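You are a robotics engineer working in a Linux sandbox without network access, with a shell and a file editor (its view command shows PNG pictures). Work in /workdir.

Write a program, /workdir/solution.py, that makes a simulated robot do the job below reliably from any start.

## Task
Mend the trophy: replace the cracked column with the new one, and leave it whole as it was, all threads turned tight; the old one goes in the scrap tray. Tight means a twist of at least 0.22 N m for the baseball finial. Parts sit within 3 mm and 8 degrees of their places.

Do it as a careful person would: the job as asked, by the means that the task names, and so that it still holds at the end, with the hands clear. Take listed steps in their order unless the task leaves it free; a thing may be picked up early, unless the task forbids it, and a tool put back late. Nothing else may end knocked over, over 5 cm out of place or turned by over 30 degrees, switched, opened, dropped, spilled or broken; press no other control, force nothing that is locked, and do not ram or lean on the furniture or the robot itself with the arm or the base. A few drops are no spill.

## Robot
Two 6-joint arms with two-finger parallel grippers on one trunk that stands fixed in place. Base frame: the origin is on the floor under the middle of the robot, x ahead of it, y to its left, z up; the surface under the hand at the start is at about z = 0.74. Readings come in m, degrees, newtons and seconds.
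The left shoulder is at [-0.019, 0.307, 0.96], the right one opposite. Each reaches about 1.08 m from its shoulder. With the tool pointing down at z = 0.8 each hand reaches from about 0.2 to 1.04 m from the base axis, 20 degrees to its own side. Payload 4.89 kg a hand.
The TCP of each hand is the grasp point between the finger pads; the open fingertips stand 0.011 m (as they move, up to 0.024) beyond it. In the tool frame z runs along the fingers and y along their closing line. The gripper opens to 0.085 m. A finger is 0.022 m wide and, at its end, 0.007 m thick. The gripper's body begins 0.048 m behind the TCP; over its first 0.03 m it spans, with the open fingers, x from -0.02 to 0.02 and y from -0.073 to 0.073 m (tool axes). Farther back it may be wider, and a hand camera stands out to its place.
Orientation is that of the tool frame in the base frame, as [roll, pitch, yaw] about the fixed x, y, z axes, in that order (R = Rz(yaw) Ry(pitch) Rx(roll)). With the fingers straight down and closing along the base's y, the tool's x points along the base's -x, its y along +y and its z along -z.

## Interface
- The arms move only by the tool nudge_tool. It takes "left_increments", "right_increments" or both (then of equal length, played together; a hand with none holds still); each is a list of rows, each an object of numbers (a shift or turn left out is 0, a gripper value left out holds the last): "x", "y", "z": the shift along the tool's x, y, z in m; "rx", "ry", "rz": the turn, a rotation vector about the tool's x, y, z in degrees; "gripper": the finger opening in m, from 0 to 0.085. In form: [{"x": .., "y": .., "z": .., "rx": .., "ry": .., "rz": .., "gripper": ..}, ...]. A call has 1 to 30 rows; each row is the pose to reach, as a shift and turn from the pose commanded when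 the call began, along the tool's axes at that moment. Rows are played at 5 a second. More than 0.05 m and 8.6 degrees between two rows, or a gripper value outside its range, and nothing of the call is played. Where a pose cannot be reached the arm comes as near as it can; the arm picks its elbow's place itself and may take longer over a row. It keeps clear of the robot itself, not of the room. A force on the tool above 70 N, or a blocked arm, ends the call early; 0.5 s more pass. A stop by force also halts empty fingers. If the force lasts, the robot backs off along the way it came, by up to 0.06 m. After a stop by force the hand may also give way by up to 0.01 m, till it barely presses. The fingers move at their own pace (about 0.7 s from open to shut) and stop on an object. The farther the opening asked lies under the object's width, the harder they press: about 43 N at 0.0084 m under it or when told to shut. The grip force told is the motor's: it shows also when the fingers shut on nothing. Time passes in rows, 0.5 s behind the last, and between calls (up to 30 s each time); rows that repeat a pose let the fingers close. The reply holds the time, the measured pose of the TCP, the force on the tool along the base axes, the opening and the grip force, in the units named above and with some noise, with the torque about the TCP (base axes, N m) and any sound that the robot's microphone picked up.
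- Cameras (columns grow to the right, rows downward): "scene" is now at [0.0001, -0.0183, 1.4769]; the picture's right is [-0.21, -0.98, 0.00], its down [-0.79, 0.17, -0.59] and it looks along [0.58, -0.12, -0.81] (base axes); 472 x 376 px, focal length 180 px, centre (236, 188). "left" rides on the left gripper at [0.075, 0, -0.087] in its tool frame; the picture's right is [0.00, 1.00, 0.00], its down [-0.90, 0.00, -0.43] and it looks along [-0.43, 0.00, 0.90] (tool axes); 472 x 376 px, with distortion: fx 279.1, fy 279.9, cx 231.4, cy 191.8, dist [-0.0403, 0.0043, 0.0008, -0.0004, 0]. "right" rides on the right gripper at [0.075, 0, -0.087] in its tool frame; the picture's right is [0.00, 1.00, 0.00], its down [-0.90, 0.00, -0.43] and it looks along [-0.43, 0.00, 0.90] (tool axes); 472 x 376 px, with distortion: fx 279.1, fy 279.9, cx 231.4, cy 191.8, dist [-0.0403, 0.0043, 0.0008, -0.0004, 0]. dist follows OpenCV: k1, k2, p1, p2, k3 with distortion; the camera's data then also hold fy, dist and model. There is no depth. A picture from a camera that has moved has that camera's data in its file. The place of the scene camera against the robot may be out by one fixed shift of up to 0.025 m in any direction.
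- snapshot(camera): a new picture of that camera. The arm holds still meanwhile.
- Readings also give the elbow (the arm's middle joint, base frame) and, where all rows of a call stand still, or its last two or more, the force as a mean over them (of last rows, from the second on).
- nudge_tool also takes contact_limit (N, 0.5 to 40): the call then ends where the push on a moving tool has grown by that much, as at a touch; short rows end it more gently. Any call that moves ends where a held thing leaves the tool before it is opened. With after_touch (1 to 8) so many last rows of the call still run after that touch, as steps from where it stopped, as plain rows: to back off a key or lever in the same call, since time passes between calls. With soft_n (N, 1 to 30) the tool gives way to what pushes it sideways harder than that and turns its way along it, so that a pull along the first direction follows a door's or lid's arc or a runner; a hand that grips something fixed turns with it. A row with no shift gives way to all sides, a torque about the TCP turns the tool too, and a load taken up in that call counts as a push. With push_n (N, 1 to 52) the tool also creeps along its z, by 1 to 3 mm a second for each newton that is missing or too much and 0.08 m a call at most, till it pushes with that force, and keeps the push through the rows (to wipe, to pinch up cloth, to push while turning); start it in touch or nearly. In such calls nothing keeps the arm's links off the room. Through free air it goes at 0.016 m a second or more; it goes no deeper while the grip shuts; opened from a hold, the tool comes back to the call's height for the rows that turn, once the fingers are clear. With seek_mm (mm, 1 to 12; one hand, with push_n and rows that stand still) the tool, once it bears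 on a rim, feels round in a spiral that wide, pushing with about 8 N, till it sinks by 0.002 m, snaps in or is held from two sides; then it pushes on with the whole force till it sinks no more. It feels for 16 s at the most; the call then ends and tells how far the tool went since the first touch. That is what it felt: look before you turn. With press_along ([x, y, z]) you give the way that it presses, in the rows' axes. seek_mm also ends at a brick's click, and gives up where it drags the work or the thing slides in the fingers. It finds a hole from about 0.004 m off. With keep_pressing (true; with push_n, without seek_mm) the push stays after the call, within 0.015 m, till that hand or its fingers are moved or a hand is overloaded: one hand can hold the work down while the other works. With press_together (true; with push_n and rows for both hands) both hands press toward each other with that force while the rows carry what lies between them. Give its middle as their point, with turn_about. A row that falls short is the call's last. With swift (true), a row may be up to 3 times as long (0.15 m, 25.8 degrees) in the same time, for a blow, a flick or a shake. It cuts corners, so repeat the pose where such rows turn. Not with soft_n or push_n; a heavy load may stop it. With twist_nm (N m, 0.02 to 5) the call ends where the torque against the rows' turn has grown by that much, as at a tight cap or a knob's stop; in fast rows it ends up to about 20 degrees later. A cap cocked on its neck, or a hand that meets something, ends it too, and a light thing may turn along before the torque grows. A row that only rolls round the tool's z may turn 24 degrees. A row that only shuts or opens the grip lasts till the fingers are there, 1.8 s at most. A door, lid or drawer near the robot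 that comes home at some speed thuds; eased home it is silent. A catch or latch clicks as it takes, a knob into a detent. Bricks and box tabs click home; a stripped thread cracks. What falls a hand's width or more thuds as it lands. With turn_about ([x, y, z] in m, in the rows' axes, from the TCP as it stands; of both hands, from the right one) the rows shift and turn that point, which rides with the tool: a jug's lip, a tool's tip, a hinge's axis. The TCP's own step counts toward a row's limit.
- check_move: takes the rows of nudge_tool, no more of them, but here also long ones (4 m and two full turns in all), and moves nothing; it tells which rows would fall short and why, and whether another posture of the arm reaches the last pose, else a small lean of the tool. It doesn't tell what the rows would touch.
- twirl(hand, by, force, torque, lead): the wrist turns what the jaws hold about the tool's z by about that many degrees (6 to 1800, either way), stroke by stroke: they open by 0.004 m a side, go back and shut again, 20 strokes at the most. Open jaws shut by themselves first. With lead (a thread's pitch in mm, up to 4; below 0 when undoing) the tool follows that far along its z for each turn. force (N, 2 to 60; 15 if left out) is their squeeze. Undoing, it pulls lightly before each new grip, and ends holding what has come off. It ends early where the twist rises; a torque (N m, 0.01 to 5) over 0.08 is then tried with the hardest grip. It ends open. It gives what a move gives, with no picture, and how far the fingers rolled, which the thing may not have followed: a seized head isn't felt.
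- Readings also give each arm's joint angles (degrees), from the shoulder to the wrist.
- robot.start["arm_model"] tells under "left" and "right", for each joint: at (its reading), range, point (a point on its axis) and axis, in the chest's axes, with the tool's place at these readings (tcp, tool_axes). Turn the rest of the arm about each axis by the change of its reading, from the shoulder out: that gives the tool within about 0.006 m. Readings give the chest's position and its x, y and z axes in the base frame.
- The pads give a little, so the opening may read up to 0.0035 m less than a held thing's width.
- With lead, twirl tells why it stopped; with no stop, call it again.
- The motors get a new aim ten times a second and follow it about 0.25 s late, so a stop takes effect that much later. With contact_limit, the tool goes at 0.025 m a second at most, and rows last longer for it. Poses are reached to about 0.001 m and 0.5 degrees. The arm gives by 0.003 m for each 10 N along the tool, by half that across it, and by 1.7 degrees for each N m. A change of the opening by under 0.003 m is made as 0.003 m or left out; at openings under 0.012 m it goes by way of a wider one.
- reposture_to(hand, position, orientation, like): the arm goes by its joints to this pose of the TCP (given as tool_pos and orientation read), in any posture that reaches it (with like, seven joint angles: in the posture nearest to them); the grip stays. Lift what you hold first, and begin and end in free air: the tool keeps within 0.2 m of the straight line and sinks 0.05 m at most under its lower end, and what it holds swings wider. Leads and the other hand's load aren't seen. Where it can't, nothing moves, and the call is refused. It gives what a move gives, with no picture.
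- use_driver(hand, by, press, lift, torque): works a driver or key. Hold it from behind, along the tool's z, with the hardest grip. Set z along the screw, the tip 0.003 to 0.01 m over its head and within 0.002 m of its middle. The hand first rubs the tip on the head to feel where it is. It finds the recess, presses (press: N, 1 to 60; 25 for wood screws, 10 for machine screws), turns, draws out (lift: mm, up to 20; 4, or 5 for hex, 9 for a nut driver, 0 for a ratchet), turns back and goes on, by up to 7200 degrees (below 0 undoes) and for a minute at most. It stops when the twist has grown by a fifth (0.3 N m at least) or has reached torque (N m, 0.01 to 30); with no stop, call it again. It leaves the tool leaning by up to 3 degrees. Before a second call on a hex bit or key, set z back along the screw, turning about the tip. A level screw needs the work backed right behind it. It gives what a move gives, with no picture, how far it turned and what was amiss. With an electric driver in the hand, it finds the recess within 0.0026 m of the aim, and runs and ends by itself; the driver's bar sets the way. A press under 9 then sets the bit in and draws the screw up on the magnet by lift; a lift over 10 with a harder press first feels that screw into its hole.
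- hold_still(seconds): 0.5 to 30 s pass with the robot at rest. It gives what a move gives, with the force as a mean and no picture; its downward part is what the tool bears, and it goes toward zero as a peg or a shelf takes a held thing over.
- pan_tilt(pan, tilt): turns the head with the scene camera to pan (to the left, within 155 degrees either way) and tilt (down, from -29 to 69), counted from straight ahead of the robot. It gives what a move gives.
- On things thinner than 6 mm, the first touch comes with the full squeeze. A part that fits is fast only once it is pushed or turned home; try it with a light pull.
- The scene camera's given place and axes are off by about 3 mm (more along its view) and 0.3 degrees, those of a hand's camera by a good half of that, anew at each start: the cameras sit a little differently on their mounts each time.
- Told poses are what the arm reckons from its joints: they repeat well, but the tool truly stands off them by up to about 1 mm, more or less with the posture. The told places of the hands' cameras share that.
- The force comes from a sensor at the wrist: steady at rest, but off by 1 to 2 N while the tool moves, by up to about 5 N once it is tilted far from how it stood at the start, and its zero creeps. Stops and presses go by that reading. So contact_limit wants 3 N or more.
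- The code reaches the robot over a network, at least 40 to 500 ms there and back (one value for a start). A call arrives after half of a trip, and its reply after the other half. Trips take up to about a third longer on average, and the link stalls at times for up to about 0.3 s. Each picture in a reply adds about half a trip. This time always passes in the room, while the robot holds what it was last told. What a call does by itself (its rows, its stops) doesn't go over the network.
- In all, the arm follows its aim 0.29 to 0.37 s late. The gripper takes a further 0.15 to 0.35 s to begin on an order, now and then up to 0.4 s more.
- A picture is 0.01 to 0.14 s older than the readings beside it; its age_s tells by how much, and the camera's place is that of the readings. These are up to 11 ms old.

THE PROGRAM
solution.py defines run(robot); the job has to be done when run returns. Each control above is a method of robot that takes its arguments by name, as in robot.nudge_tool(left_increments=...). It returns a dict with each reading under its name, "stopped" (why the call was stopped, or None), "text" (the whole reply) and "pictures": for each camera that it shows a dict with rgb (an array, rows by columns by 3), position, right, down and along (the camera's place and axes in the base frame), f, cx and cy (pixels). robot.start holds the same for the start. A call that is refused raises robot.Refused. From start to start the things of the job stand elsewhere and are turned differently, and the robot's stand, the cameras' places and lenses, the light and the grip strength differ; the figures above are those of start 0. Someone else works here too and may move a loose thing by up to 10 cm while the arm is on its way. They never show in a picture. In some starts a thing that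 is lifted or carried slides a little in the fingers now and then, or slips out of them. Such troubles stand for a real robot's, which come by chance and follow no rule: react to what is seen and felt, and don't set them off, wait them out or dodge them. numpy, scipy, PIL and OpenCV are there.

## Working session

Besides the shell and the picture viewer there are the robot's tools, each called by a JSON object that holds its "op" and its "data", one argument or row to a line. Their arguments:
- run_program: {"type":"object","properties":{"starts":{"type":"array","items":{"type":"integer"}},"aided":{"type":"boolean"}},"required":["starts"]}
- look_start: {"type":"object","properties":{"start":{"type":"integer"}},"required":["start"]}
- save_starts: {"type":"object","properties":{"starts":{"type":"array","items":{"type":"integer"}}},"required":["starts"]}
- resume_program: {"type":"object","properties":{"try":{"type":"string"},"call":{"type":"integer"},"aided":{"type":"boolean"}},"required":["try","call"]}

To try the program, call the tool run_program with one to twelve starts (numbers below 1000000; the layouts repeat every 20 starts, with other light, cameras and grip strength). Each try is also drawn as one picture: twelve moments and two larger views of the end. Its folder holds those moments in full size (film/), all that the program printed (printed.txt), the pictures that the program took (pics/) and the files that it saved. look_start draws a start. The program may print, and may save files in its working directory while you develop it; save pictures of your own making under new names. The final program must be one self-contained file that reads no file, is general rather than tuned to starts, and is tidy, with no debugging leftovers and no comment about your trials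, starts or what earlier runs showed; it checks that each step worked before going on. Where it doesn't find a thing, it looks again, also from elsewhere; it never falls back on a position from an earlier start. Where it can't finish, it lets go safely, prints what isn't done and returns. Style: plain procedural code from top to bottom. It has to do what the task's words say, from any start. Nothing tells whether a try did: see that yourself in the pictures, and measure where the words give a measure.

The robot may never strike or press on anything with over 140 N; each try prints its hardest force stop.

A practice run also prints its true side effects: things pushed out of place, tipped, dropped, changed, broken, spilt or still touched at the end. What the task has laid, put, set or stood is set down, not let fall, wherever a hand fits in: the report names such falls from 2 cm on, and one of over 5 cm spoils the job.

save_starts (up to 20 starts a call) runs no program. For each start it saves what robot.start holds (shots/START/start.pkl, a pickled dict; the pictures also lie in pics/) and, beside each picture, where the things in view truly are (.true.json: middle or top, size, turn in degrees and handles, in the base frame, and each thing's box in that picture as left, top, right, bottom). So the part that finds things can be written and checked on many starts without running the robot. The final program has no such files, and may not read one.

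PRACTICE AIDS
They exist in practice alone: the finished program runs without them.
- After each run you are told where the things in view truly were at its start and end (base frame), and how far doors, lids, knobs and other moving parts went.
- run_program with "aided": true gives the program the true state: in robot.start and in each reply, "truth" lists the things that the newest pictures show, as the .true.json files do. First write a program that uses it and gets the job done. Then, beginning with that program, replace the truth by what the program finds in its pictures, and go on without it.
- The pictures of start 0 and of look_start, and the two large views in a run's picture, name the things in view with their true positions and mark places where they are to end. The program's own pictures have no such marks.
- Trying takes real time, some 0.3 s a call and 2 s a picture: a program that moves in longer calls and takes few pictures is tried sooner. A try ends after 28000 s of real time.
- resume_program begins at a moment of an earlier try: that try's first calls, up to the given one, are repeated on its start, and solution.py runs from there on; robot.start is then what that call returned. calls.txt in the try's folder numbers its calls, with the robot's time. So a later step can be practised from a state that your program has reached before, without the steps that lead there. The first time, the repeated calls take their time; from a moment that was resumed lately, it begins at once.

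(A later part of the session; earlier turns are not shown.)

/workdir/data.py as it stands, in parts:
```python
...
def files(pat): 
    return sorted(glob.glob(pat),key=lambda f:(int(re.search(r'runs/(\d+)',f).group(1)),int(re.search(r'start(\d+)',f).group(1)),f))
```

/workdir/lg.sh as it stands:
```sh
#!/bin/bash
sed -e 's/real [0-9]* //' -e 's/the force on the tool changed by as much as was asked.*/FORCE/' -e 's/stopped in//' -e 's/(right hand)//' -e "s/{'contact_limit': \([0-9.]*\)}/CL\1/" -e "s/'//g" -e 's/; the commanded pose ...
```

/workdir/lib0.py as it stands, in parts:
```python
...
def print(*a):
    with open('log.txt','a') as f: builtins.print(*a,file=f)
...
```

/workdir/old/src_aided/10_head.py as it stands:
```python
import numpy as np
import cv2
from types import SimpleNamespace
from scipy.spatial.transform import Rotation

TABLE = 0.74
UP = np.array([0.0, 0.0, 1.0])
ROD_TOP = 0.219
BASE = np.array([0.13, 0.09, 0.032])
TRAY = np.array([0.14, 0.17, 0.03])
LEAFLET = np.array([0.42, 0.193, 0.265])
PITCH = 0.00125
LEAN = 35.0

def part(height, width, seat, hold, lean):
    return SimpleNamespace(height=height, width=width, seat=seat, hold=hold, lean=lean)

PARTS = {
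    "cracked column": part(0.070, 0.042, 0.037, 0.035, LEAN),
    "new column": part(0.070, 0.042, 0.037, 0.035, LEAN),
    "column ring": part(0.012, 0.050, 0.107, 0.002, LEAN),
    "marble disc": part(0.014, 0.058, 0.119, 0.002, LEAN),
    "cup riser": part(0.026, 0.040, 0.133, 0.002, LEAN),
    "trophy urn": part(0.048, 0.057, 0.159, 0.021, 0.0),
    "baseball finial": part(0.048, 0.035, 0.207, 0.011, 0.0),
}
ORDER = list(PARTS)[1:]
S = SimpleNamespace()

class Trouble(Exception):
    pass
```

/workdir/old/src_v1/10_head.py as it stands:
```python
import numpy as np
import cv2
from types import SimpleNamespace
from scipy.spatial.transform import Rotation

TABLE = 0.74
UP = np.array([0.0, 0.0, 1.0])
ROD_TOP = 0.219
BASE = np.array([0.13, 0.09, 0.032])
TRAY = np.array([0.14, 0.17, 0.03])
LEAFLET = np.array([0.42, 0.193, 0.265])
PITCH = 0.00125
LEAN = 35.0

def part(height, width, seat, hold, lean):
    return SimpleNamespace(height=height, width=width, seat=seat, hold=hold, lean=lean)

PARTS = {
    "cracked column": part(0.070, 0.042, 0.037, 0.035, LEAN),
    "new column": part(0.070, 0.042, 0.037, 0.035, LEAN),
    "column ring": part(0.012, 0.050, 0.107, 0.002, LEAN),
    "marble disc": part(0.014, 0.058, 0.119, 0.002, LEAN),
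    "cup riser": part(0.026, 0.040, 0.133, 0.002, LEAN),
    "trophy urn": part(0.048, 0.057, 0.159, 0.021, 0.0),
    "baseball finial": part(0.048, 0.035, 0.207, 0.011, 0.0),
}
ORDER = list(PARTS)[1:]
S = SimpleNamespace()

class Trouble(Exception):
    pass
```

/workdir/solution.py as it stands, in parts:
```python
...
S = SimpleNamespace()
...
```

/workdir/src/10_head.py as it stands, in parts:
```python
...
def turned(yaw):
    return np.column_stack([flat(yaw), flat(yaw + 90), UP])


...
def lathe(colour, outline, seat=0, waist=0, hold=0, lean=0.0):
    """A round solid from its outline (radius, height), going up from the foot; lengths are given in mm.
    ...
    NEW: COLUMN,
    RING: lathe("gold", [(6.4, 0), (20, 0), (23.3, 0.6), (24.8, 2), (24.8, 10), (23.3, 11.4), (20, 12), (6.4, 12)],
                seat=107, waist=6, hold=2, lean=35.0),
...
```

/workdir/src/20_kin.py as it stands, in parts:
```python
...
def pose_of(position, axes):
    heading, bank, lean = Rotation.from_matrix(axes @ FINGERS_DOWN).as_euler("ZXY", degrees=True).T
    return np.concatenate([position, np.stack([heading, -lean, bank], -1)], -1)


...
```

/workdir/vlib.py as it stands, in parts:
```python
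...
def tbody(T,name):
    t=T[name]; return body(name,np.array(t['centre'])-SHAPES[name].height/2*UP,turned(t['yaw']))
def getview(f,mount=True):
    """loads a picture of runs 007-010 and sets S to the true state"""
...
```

```bash
cd /workdir; cat > t9.py <<'E'
exec(open('vlib.py').read())
V=[]
for f in data.files('runs/007_start*/*_right_column-ring.pkl'):
    v=getview(f)
    if v.label in('off','up','before_down','over_high','over') and S.held and v.T[RING]['tilt']<3 and np.linalg.norm(S.held.foot)<0.07: V.append(v)
for out in ([(6.4,0),(20,0),(23.3,0.6),(24.8,2),(24.8,10),(23.3,11.4),(20,12),(6.4,12)],
            [(6.4,0),(20,0),(23.1,0.6),(24.6,2),(24.6,10),(23.1,11.4),(20,12),(6.4,12)],
            [(6.4,0),(22,0),(24.8,2),(24.8,10),(22,12),(6.4,12)],
            [(6.4,0),(20,0),(24.8,2),(24.8,10),(20,12),(6.4,12)],
            [(6.4,0),(19,0),(24.9,2),(24.9,10),(19,12),(6.4,12)],
            [(6.4,0),(20,0),(24.9,2.5),(24.9,9.5),(20,12),(6.4,12)],
            [(6.4,0),(22,0),(24.6,2),(24.6,10),(22,12),(6.4,12)]):
    SHAPES[RING]=lathe('gold',out); E=[]
    for v in V:
        b0=[tbody(v.T,RING)]; A=v.tool[1]; b=b0
        for k in range(3): b,sh=fit([v],b,[],[.003,.0003,.003,.01,.03,0],A)
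        hd=pose_of(*v.tool)[3]; E.append(np.r_[(b[0].foot-b0[0].foot)@turned(hd)*1000,np.degrees(b[0].axes[:,2]@turned(hd))[0],sh])
    E=np.array(E); print(out,E.mean(0).round(2),E.std(0).round(2),abs(E).max(0).round(1))
E
python3 t9.py
```

```text
[(6.4, 0), (20, 0), (23.3, 0.6), (24.8, 2), (24.8, 10), (23.3, 11.4), (20, 12), (6.4, 12)] [ 0.8   0.12 -0.21 -0.16  0.89] [0.6  0.43 0.35 0.58 0.04] [2.2 0.9 1.1 1.9 1. ]
[(6.4, 0), (20, 0), (23.1, 0.6), (24.6, 2), (24.6, 10), (23.1, 11.4), (20, 12), (6.4, 12)] [-0.03  0.11  0.11 -0.15  0.89] [0.58 0.42 0.34 0.57 0.04] [1.2 0.9 0.8 1.9 1. ]
[(6.4, 0), (22, 0), (24.8, 2), (24.8, 10), (22, 12), (6.4, 12)] [ 0.56  0.11 -0.13 -0.1   0.9 ] [0.57 0.43 0.34 0.53 0.05] [1.8 0.9 0.9 2.  1. ]
[(6.4, 0), (20, 0), (24.8, 2), (24.8, 10), (20, 12), (6.4, 12)] [ 0.45  0.11  0.12 -0.7   0.87] [0.51 0.42 0.32 0.66 0.05] [1.4 0.8 0.8 1.9 1. ]
[(6.4, 0), (19, 0), (24.9, 2), (24.9, 10), (19, 12), (6.4, 12)] [ 0.89  0.11 -0.04 -0.73  0.87] [0.53 0.42 0.4  0.88 0.06] [1.7 0.8 1.1 2.  0.9]
[(6.4, 0), (20, 0), (24.9, 2.5), (24.9, 9.5), (20, 12), (6.4, 12)] [-0.41  0.11  0.49 -0.1   0.7 ] [0.79 0.43 0.39 1.21 0.05] [2.7 0.9 1.2 2.8 0.8]
[(6.4, 0), (22, 0), (24.6, 2), (24.6, 10), (22, 12), (6.4, 12)] [-0.18  0.11  0.13 -0.02  0.88] [0.6  0.44 0.34 0.53 0.05] [1.2 0.8 0.8 2.1 1. ]
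```

```bash
cd /workdir; sed -i 's/    RING: lathe("gold", \[(6.4, 0), (20, 0), (23.3, 0.6), (24.8, 2), (24.8, 10), (23.3, 11.4), (20, 12), (6.4, 12)\],/    RING: lathe("gold", [(6.4, 0), (22, 0), (24.65, 2), (24.65, 10), (22, 12), (6.4, 12)],/' src/10_head.py
for s in 7 27 47 67 87 107; do echo == $s; grep -A22 "TRY t_touch" runs/010_start$s/log.txt | grep -v "^      |" | ./lg.sh 200 | sed -e 's/err.*//' | grep -v "^width" | awk '/^REL/{print; exit} {print}' | tail -12; grep "^REL" runs/010_start$s/log.txt; done
```

```text
== 7
  play 25.3 2 {rz: 23.9}  | [0.3496, -0.32, 0.9813, -146.9, -0.3] F [-0.7, -0.2, 0.3] T [0.04, -0.09, 0.0] w 0.0423 0.0 j7 139.9 
  play 26.3 1 {x: -0.0024, y: 0.0009, z: 0.0093}  | [0.3481, -0.3219, 0.9721, -146.9, -0.2] F [0.5, -0.2, 0.3] T [0.03, 0.08, 0.02] w 0.0423 0.0 j7 139.4 
  play 28.3 6 {x: 0.0, y: 0.0001, z: 0.012} CL8 | [0.3486, -0.3221, 0.9625, -146.8984, -0.3] F [-0.6, 2.0, 7.8] T [0.19, 0.04, 0.01] w 0.0431 2.4 j7 139.1 
  play 30.2 2 {gripper: 0.023}  | [0.3484, -0.3215, 0.9662, -147.0, -0.2] F [-2.66, 2.11, 14.03] T [0.06, 0.15, -0.02] w 0.0339 37.3 j7 139.6 
  play 31.4 2 {z: 0.003}  | [0.3484, -0.3215, 0.9661, -147.0, -0.3] F [-4.9, 2.6, 23.5] T [0.09, 0.15, -0.01] w 0.0339 37.5 j7 139.6 
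  play 32.3 1 {rz: -8.0}  | [0.3484, -0.3214, 0.9662, -139.3, -0.4] F [-5.8, 3.2, 23.8] T [0.07, -0.11, -0.27] w 0.0339 37.2 j7 131.8 
      = finial [0.348, -0.322, 0.971] y-44.0 t0
  play 33.3 1 {rz: -8.0}  | [0.3484, -0.3214, 0.9662, -131.3005, -0.3] F [-4.9, 2.5, 24.5] T [0.25, 0.19, -0.21] w 0.0339 37.1 j7 123.8 
      = finial [0.348, -0.322, 0.971] y-36.0 t0
  play 34.3 1 {rz: -8.0}  | [0.3483, -0.3213, 0.9661, -123.2005, -0.3] F [-5.0, 2.5, 23.8] T [0.21, 0.19, -0.08] w 0.0344 38.2 j7 115.7 
      = finial [0.348, -0.322, 0.971] y-28.0 t0
REL t_touch 24.0 24.0
REL t_wiggle 1.0 1.0
REL t_touch 24.0 24.0
== 27
  play 28.3 1 {x: 0.0005, y: 0.0013, z: 0.0098}  | [0.3489, -0.3247, 0.9724, -147.7997, -0.1] F [0.1, 0.0, 0.5] T [0.01, 0.02, -0.01] w 0.0424 0.1 j7 139.7 
  play 30.4 6 {x: -0.0, y: 0.0, z: 0.012} CL8 | [0.3494, -0.3245, 0.9622, -148.1005, 0.1] F [-0.3, 2.6, 5.4] T [0.11, 0.1, -0.01] w 0.0431 1.8 j7 140.1 
  play 32.3 2 {gripper: 0.023}  | [0.3494, -0.324, 0.966, -148.5003, -0.2] F [-2.21, 2.14, 12.7] T [0.12, 0.06, -0.05] w 0.034 34.0 j7 140.7 
      = column ring [0.349, -0.325, 0.853] y-50.0 t0; disc [0.349, -0.325, 0.866] y-50.0 t0; riser [0.349, -0.325, 0.886] y-50.0 t0; urn [0.349, -0.325, 0.923] y-50.0 t0; cracked column [0.349, -0.325
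  play 33.6 2 {z: 0.003}  | [0.3495, -0.324, 0.966, -148.5003, -0.2] F [-4.4, 3.2, 23.6] T [0.07, 0.12, -0.07] w 0.034 34.4 j7 140.6 
  play 34.6 1 {rz: -8.0}  | [0.3494, -0.3238, 0.966, -140.6005, -0.3] F [-5.1, 2.7, 24.1] T [0.22, 0.06, -0.21] w 0.034 34.4 j7 132.7 
      = disc [0.348, -0.325, 0.866] y-50.0 t0; riser [0.348, -0.325, 0.886] y-50.0 t0; urn [0.348, -0.325, 0.923] y-50.0 t0; finial [0.349, -0.325, 0.971] y-41.0 t0
  play 35.7 1 {rz: -8.0}  | [0.3493, -0.3237, 0.966, -132.5003, -0.2] F [-5.9, 3.3, 24.0] T [0.13, -0.13, -0.17] w 0.034 34.5 j7 124.7 
      = column ring [0.348, -0.325, 0.853] y-50.0 t0; riser [0.348, -0.325, 0.886] y-49.0 t0; urn [0.348, -0.325, 0.923] y-49.0 t0; finial [0.349, -0.325, 0.971] y-33.0 t0
  play 36.8 1 {rz: -8.0}  | [0.3492, -0.3236, 0.966, -124.401, -0.3] F [-4.7, 2.3, 23.6] T [0.3, 0.1, -0.13] w 0.034 34.6 j7 116.6 
      = column ring [0.348, -0.325, 0.853] y-49.0 t0; disc [0.348, -0.325, 0.866] y-49.0 t0; finial [0.349, -0.325, 0.971] y-25.0 t0; cracked column [0.349, -0.325, 0.812] y-49.0 t0
REL t_touch 25.0 24.0
REL t_wiggle 1.0 1.0
REL t_touch 25.0 24.0
== 47
  play 54.9 2 {rz: 24.4}  | [0.3502, -0.3199, 0.9816, -147.2, 0.0] F [1.3, 0.3, 0.1] T [-0.06, 0.16, -0.04] w 0.0423 0.0 j7 140.3 
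  play 55.8 1 {x: -0.0002, y: 0.0, z: 0.0096}  | [0.3503, -0.3198, 0.9725, -147.0, -0.0] F [0.6, -1.1, -0.3] T [0.17, 0.09, -0.01] w 0.0423 0.2 j7 140.1 
  play 57.7 6 {x: -0.0, y: 0.0001, z: 0.012} CL8 | [0.3503, -0.3197, 0.9626, -146.9998, -0.1] F [-0.8, -0.4, 5.4] T [0.08, 0.11, 0.03] w 0.0428 1.1 j7 140.1 
  play 59.8 2 {gripper: 0.023}  | [0.3506, -0.3195, 0.9659, -147.2005, -0.3] F [-1.85, 1.64, 13.33] T [0.0, 0.09, 0.07] w 0.034 35.1 j7 140.2 
  play 60.9 2 {z: 0.003}  | [0.3506, -0.3195, 0.9659, -147.1005, -0.3] F [-3.7, 2.6, 23.9] T [0.01, 0.16, 0.08] w 0.034 34.6 j7 140.2 
  play 61.8 1 {rz: -8.0}  | [0.3505, -0.3193, 0.966, -139.3014, -0.4] F [-4.6, 1.6, 23.5] T [0.26, 0.12, -0.19] w 0.034 34.2 j7 132.4 
      = finial [0.35, -0.32, 0.971] y-56.0 t0
  play 62.7 1 {rz: -8.0}  | [0.3504, -0.3193, 0.966, -131.7002, -0.1] F [-3.2, 3.7, 24.0] T [-0.05, 0.22, -0.16] w 0.034 34.0 j7 124.9 
      = finial [0.35, -0.32, 0.971] y-49.0 t0
  play 63.6 1 {rz: -8.0}  | [0.3504, -0.3191, 0.966, -123.8007, -0.4] F [-3.7, 3.9, 24.3] T [-0.05, 0.11, -0.25] w 0.034 34.1 j7 116.8 
      = column ring [0.35, -0.32, 0.853] y-62.0 t0; disc [0.35, -0.32, 0.866] y-62.0 t0; riser [0.35, -0.32, 0.886] y-61.0 t0; urn [0.35, -0.32, 0.923] y-61.0 t0; finial [0.35, -0.32, 0.971] y-41.0 t0
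REL t_touch 24.0 20.0
REL urn 1.0 0.0
REL t_urn 1.0 1.0
REL t_wiggle 1.0 1.0
REL t_touch 24.0 20.0
== 67
== 87
  play 53.9 2 {rz: 23.9}  | [0.3498, -0.3195, 0.9812, -146.8, -0.0] F [-0.6, 0.2, 0.3] T [-0.02, -0.08, 0.01] w 0.0423 0.0 j7 139.9 
  play 54.9 1 {x: 0.0004, y: -0.0003, z: 0.0092}  | [0.3505, -0.3188, 0.9723, -146.6003, 0.1] F [-0.4, 0.2, 0.8] T [-0.02, -0.06, 0.0] w 0.0423 0.1 j7 140.0 
  play 56.8 6 {y: 0.0, z: 0.012} CL8 | [0.3506, -0.3187, 0.9627, -146.6, 0.0] F [-0.7, -0.4, 6.4] T [-0.01, 0.04, 0.03] w 0.0432 1.5 j7 139.9 
  play 58.7 2 {gripper: 0.023}  | [0.351, -0.3185, 0.9663, -146.6003, -0.2] F [-1.18, 1.12, 12.9] T [-0.05, 0.14, -0.01] w 0.0339 32.4 j7 140.0 
  play 59.9 2 {z: 0.003}  | [0.351, -0.3185, 0.9663, -146.501, -0.3] F [-0.6, 2.6, 23.2] T [-0.07, 0.2, 0.03] w 0.0339 31.8 j7 139.9 
  play 60.8 1 {rz: -8.0}  | [0.351, -0.3183, 0.9662, -139.2005, -0.3] F [-2.8, -0.7, 23.3] T [0.0, 0.01, -0.14] w 0.0339 32.2 j7 132.6 
      = finial [0.35, -0.319, 0.971] y-57.0 t0
  play 61.7 1 {rz: -8.0}  | [0.3508, -0.3181, 0.9661, -131.2, -0.2] F [-5.0, 3.3, 24.0] T [0.07, 0.01, -0.21] w 0.0339 32.8 j7 124.5 
      = finial [0.35, -0.319, 0.971] y-49.0 t0
  play 62.7 1 {rz: -8.0}  | [0.3507, -0.318, 0.9663, -123.1005, -0.3] F [-5.4, 4.8, 24.7] T [-0.1, 0.05, -0.26] w 0.0339 32.2 j7 116.4 
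      = column ring [0.35, -0.319, 0.853] y-63.0 t0; disc [0.35, -0.319, 0.866] y-62.0 t0; riser [0.35, -0.319, 0.886] y-62.0 t0; urn [0.35, -0.319, 0.923] y-62.0 t0; finial [0.35, -0.319, 0.971] y-41
REL t_touch 24.0 21.0
REL urn 0.0 0.0
REL t_urn 1.0 1.0
REL t_wiggle 1.0 1.0
REL t_touch 24.0 21.0
== 107
REL t_press 21.0 20.0
```

```bash
cd /workdir; echo 007_7; grep -v "^      |" runs/007_start7/log.txt | ./lg.sh 200 | sed -e 's/err.*//' | sed -n '/ball_in/,+34p' | cut -c1-190; for s in 12 13 14 15 7 27; do echo == 009_$s;  grep -v "^      |" runs/009_start$s/log.txt | ./lg.sh 200 | grep -E "rz: -|finial" | sed -e 's/|.*F \[/ F[/' -e 's/w 0.*//' | cut -c1-110 | tail -12; done
```

```text
007_7
LOOK 008_ball_in_right_none
  play 26.7 2 {gripper: 0.023}  | [0.3501, -0.3197, 0.9824, -171.7, 0.1] F [-0.17, 0.04, 0.46] T [0.18, 0.13, -0.14] w 0.0344 37.5 j7 164.9 
width baseball finial 0.0344
  play 27.8 1 {rz: -6.0}  | [0.35, -0.3199, 0.9823, -166.1, 0.0] F [-0.9, 0.0, 0.9] T [-0.64, -0.06, -0.33] w 0.0344 36.6 j7 159.4 
      = base [0.35, -0.32, 0.849] y-51.0 t0; column ring [0.35, -0.32, 0.853] y-51.0 t0; disc [0.35, -0.32, 0.866] y-51.0 t0; riser [0.35, -0.32, 0.886] y-51.0 t0; urn [0.35, -0.32, 0.923] y
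  play 28.9 2 {}  | [0.3498, -0.3199, 0.9823, -165.8, -0.0] F [-0.31, 1.74, 0.25] T [-0.34, -0.09, -0.06] w 0.0344 36.9 j7 159.0 
  play 29.9 1 {rz: -6.0}  | [0.3498, -0.3207, 0.9821, -160.4, 0.0] F [-0.9, -2.6, 0.4] T [-0.32, -0.11, -0.2] w 0.0344 36.7 j7 153.8 
      = base [0.35, -0.321, 0.849] y-47.0 t0; column ring [0.35, -0.321, 0.853] y-47.0 t0; disc [0.35, -0.321, 0.866] y-47.0 t0; riser [0.35, -0.321, 0.886] y-47.0 t0; urn [0.35, -0.321, 0.9
  play 31.1 2 {}  | [0.3502, -0.3202, 0.9821, -159.8017, -0.2] F [-0.16, -1.85, 0.77] T [0.08, 0.16, -0.18] w 0.0344 36.8 j7 153.2 
      = base [0.35, -0.321, 0.849] y-46.0 t0; column ring [0.35, -0.321, 0.853] y-46.0 t0; disc [0.35, -0.32, 0.866] y-46.0 t0; riser [0.35, -0.32, 0.886] y-46.0 t0; urn [0.35, -0.32, 0.923]
  play 32.0 1 {rz: -6.0}  | [0.3502, -0.3203, 0.9821, -154.4993, 0.1] F [0.2, -1.5, 0.8] T [0.0, -0.04, -0.22] w 0.0344 37.3 j7 148.0 
      = base [0.35, -0.321, 0.849] y-42.0 t0; column ring [0.35, -0.321, 0.853] y-42.0 t0; disc [0.35, -0.321, 0.866] y-42.0 t0; riser [0.35, -0.321, 0.886] y-42.0 t0; urn [0.35, -0.321, 0.9
  play 33.2 2 {}  | [0.3502, -0.3202, 0.9822, -154.2, 0.0] F [0.93, -0.06, 0.41] T [-0.59, -0.23, 0.12] w 0.0344 37.3 j7 147.6 
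      = base [0.35, -0.32, 0.849] y-42.0 t0; column ring [0.35, -0.32, 0.853] y-42.0 t0; disc [0.35, -0.32, 0.866] y-42.0 t0; riser [0.35, -0.32, 0.886] y-42.0 t0; urn [0.35, -0.32, 0.923] y
  play 34.1 1 {rz: -6.0}  | [0.3502, -0.3205, 0.9821, -148.3995, 0.1] F [0.1, -1.5, -0.2] T [-0.33, -0.01, -0.34] w 0.0344 36.7 j7 141.7 
      = base [0.35, -0.321, 0.849] y-37.0 t0; column ring [0.35, -0.321, 0.853] y-37.0 t0; disc [0.35, -0.321, 0.866] y-37.0 t0; riser [0.35, -0.321, 0.886] y-37.0 t0; urn [0.35, -0.321, 0.9
  play 35.3 2 {}  | [0.3503, -0.3198, 0.982, -147.8007, -0.1] F [0.76, -0.36, 0.4] T [-0.42, -0.26, 0.05] w 0.0344 36.5 j7 141.2 
      = base [0.35, -0.32, 0.849] y-37.0 t0; column ring [0.35, -0.32, 0.853] y-37.0 t0; disc [0.35, -0.32, 0.866] y-37.0 t0; riser [0.35, -0.32, 0.886] y-37.0 t0; urn [0.35, -0.32, 0.923] y
  play 36.3 1 {rz: -6.0}  | [0.3501, -0.3206, 0.982, -142.5993, 0.1] F [-0.6, -2.5, 0.2] T [-0.09, -0.07, -0.25] w 0.0344 36.8 j7 135.9 
      = base [0.35, -0.321, 0.849] y-33.0 t0; column ring [0.35, -0.321, 0.853] y-33.0 t0; disc [0.35, -0.321, 0.866] y-33.0 t0; riser [0.35, -0.321, 0.886] y-33.0 t0; urn [0.35, -0.321, 0.9
  play 37.4 2 {}  | [0.3502, -0.3203, 0.982, -142.1, -0.0] F [0.27, -1.65, -0.09] T [-0.56, -0.38, 0.07] w 0.0344 36.7 j7 135.4 
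  play 40.8 13 {z: -0.0011, rz: -300.0}  | [0.3494, -0.3187, 0.9807, 158.3965, 0.5] F [-0.8, 2.0, -0.5] T [0.26, 0.1, -0.01] w 0.0344 37.6 j7 -165.4 
      = base [0.349, -0.318, 0.85] y-106.0 t1; column ring [0.349, -0.318, 0.854] y-106.0 t1; disc [0.349, -0.318, 0.866] y-106.0 t1; riser [0.349, -0.318, 0.886] y-106.0 t1; urn [0.349, -0.
  play 42.1 3 {z: -0.0015}  | [0.3503, -0.3199, 0.9809, 158.1997, 0.2] F [0.18, -0.11, -6.19] T [0.02, 0.02, 0.02] w 0.0344 37.5 j7 -165.2 
      = base [0.35, -0.32, 0.85] y-106.0 t0; column ring [0.35, -0.32, 0.854] y-106.0 t0; disc [0.35, -0.32, 0.867] y-106.0 t0; riser [0.35, -0.32, 0.887] y-106.0 t0; urn [0.35, -0.32, 0.923
  play 43.7 2 {z: 0.0015, gripper: 0.046}  | [0.3498, -0.3199, 0.9833, 158.1997, 0.2] F [-0.1, 0.0, -0.1] T [0.02, 0.0, 0.01] w 0.0456 0.0 j7 -165.2 
      = base [0.35, -0.32, 0.849] y-106.0 t0; column ring [0.35, -0.32, 0.853] y-106.0 t0; disc [0.35, -0.32, 0.866] y-106.0 t0; riser [0.35, -0.32, 0.886] y-106.0 t0; finial [0.35, -0.32, 0
  play 47.5 15 {rz: 330.0}  | [0.3496, -0.32, 0.9831, -171.6993, -0.1] F [-0.1, 0.2, 0.0] T [-0.04, 0.01, -0.01] w 0.0456 0.1 j7 164.5 
  play 49.2 2 {gripper: 0.023}  | [0.3497, -0.3198, 0.9833, -171.699, -0.1] F [-0.17, 0.61, 0.34] T [0.68, -0.06, 0.06] w 0.0344 39.3 j7 164.3 
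width baseball finial 0.0344
  play 53.0 15 {z: -0.0011, rz: -330.0}  | [0.3503, -0.3199, 0.9833, 157.7991, 0.1] F [0.7, 0.3, 0.3] T [0.2, -0.19, -0.23] w 0.0339 39.1 j7 -165.1 
      = base [0.351, -0.32, 0.849] y-142.0 t0; column ring [0.351, -0.32, 0.853] y-141.0 t0; disc [0.351, -0.32, 0.866] y-141.0 t0; riser [0.351, -0.32, 0.886] y-141.0 t0; urn [0.351, -0.32,
  play 54.3 3 {z: -0.0015}  | [0.3506, -0.3198, 0.9834, 158.4, -0.0] F [0.91, -0.05, -2.23] T [0.23, -0.12, -0.02] w 0.0339 38.6 j7 -165.5 
      = base [0.352, -0.32, 0.849] y-141.0 t0; column ring [0.352, -0.32, 0.853] y-141.0 t0; disc [0.352, -0.32, 0.866] y-141.0 t0; riser [0.352, -0.32, 0.886] y-141.0 t0; urn [0.352, -0.32,
  play 55.7 3 {z: -0.0015}  | [0.3499, -0.3195, 0.9836, 158.3, -0.0] F [0.69, -0.1, -7.93] T [0.21, -0.11, -0.02] w 0.0339 38.4 j7 -165.2 
== 009_12
  play 5.5 8 {x: 0.0628, y: 0.3181, z: 0.1144, rz: -17.1369, gripper: 0.085}   F[-0.6, 0.2, 0.3] T [-0.04, -0.
  play 9.8 16 {x: -0.0, y: -0.0002, z: 0.0449, rx: 0.0597, ry: -0.0902, rz: -120.0547, gripper: 0.085}   F[-0.
width baseball finial 0.0343
  play 27.4 1 {rz: -4.0}   F[-1.8, -0.8, 11.0] T [-0.07, 0.05, -0.17] 
      = finial [0.431, -0.166, 0.971] y-83.0 t0
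  play 28.5 1 {rz: -4.0}   F[-1.9, -1.2, 10.8] T [-0.02, 0.05, -0.13] 
      = finial [0.431, -0.166, 0.971] y-79.0 t0
  play 29.6 1 {rz: -4.0}   F[-1.7, -1.1, 10.6] T [-0.06, 0.09, -0.09] 
      = finial [0.431, -0.166, 0.971] y-75.0 t0
  play 30.7 1 {rz: -4.0}   F[-1.5, -0.7, 10.9] T [-0.12, 0.08, -0.07] 
      = finial [0.431, -0.166, 0.971] y-71.0 t0
LOOK 008_C_right_baseball-finial
== 009_13
  play 5.4 9 {x: 0.1575, y: 0.3268, z: 0.0653, rx: 0.1988, ry: 0.0273, rz: -15.6233, gripper: 0.085}   F[0.2, 
  play 9.5 16 {x: -0.0002, y: 0.0001, z: 0.0451, rx: -0.0241, ry: -0.0419, rz: -120.0893, gripper: 0.085}   F[
width baseball finial 0.0346
  play 25.9 1 {rz: -4.0}   F[-1.7, 4.0, 10.5] T [-0.16, 0.09, -0.19] 
      = finial [0.399, -0.188, 0.971] y-131.0 t0
  play 26.8 1 {rz: -4.0}   F[-2.4, 3.4, 10.8] T [-0.09, 0.09, -0.17] 
      = finial [0.399, -0.188, 0.971] y-127.0 t0
  play 27.8 1 {rz: -4.0}   F[-3.3, 4.0, 10.1] T [-0.06, 0.0, -0.09] 
      = finial [0.399, -0.188, 0.971] y-123.0 t0
  play 28.7 1 {rz: -4.0}   F[-1.7, 4.3, 8.3] T [-0.17, 0.09, -0.09] 
      = finial [0.399, -0.188, 0.971] y-119.0 t0
LOOK 008_C_right_baseball-finial
== 009_14
  play 5.2 6 {x: 0.0867, y: 0.235, z: 0.0831, rz: -4.3162, gripper: 0.085}   F[-0.1, -0.6, 1.2] T [0.1, -0.02,
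  play 9.4 16 {x: 0.0, y: -0.0001, z: 0.045, rx: -0.0901, ry: -0.0599, rz: -120.1265, gripper: 0.085}   F[0.3,
width baseball finial 0.0347
  play 25.3 1 {rz: -4.0}   F[-1.7, 0.7, 10.9] T [-0.11, 0.19, -0.14] 
      = finial [0.52, -0.251, 0.971] y-131.0 t0
  play 26.2 1 {rz: -4.0}   F[-1.7, -1.2, 10.9] T [0.16, 0.15, -0.13] 
      = finial [0.52, -0.251, 0.971] y-127.0 t0
  play 27.2 1 {rz: -4.0}   F[-1.6, -0.5, 10.5] T [0.04, 0.13, -0.1] 
      = finial [0.52, -0.251, 0.971] y-123.0 t0
  play 28.1 1 {rz: -4.0}   F[-1.6, -0.3, 10.9] T [0.03, 0.15, -0.07] 
      = finial [0.52, -0.251, 0.971] y-119.0 t0
LOOK 008_C_right_baseball-finial
== 009_15
  play 5.2 6 {x: -0.0761, y: 0.1751, z: 0.1404, rx: -0.0102, ry: 0.0997, rz: -11.6319, gripper: 0.085}   F[0.4
  play 9.6 15 {y: -0.0002, z: 0.045, rx: 0.0418, ry: -0.0242, rz: -119.9328, gripper: 0.085}   F[0.1, 0.0, -0.
width baseball finial 0.034
  play 28.3 1 {rz: -4.0}   F[-1.6, -0.5, 9.3] T [-0.04, 0.05, -0.14] 
      = finial [0.605, -0.171, 0.971] y-107.0 t0
  play 29.4 1 {rz: -4.0}   F[-1.4, -0.4, 9.1] T [-0.01, 0.18, -0.09] 
      = finial [0.605, -0.171, 0.971] y-103.0 t0
  play 30.6 1 {rz: -4.0}   F[-2.1, -0.2, 9.4] T [-0.02, 0.05, -0.09] 
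      = finial [0.605, -0.171, 0.971] y-98.0 t0
  play 31.8 1 {rz: -4.0}   F[-1.7, -0.5, 9.0] T [0.03, 0.08, -0.08] 
      = finial [0.605, -0.171, 0.971] y-94.0 t0
LOOK 008_C_right_baseball-finial
== 009_7
width baseball finial 0.0347
  play 39.6 1 {rz: -8.0}   F[-1.9, 0.9, 6.8] T [0.05, 0.02, -0.64] 
  play 40.6 1 {rz: -8.0}   F[2.3, 0.6, 3.0] T [0.09, 0.24, -0.53] 
  play 41.5 1 {rz: -8.0}   F[-0.8, 0.4, 4.4] T [0.11, 0.02, -0.7] 
width baseball finial 0.0339
  play 49.9 2 {rz: -24.0} {swift: True}  F[-1.2, 0.9, 7.4] T [0.06, 0.1, -0.71] 
  play 59.4 1 {rz: -8.0}   F[-3.6, 3.9, 15.9] T [-0.36, -0.12, -0.53] 
  play 60.3 1 {rz: -8.0}   F[-3.1, 4.3, 14.8] T [-0.04, 0.04, -0.49] 
      = column ring [0.349, -0.322, 0.853] y-31.0 t0; disc [0.349, -0.322, 0.866] y-31.0 t0; riser [0.349, -0.
  play 61.4 1 {rz: -8.0}   F[-3.4, 1.1, 12.6] T [-0.03, 0.17, -0.77] 
      = base [0.35, -0.324, 0.849] y-28.0 t0; column ring [0.35, -0.324, 0.853] y-28.0 t0; disc [0.35, -0.324,
LOOK 008_C_right_baseball-finial
== 009_27
  play 43.2 1 {rz: -8.0}   F[-1.1, 1.5, 6.6] T [-0.23, 0.01, -0.27] 
  play 44.3 1 {rz: -8.0}   F[1.9, 0.5, 3.6] T [-0.1, -0.11, -0.64] 
      = finial [0.349, -0.324, 0.971] y-51.0 t0
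  play 45.4 1 {rz: -8.0}   F[-0.3, 0.1, 4.6] T [0.04, -0.01, -0.53] 
      = finial [0.348, -0.324, 0.971] y-47.0 t0
width baseball finial 0.034
  play 54.7 2 {rz: -24.0} {swift: True}  F[-1.5, 0.2, 5.0] T [0.08, 0.04, -0.4] 
  play 64.7 1 {rz: -8.0}   F[-3.9, 3.8, 15.3] T [0.07, -0.01, -0.37] 
  play 65.8 1 {rz: -8.0}   F[-2.5, 4.3, 12.6] T [0.01, 0.04, -0.31] 
  play 66.8 1 {rz: -8.0}   F[-2.2, 3.9, 8.8] T [0.01, 0.03, -0.37] 
      = riser [0.348, -0.324, 0.886] y-48.0 t0; finial [0.348, -0.324, 0.971] y-46.0 t0
LOOK 008_C_right_baseball-finial
```

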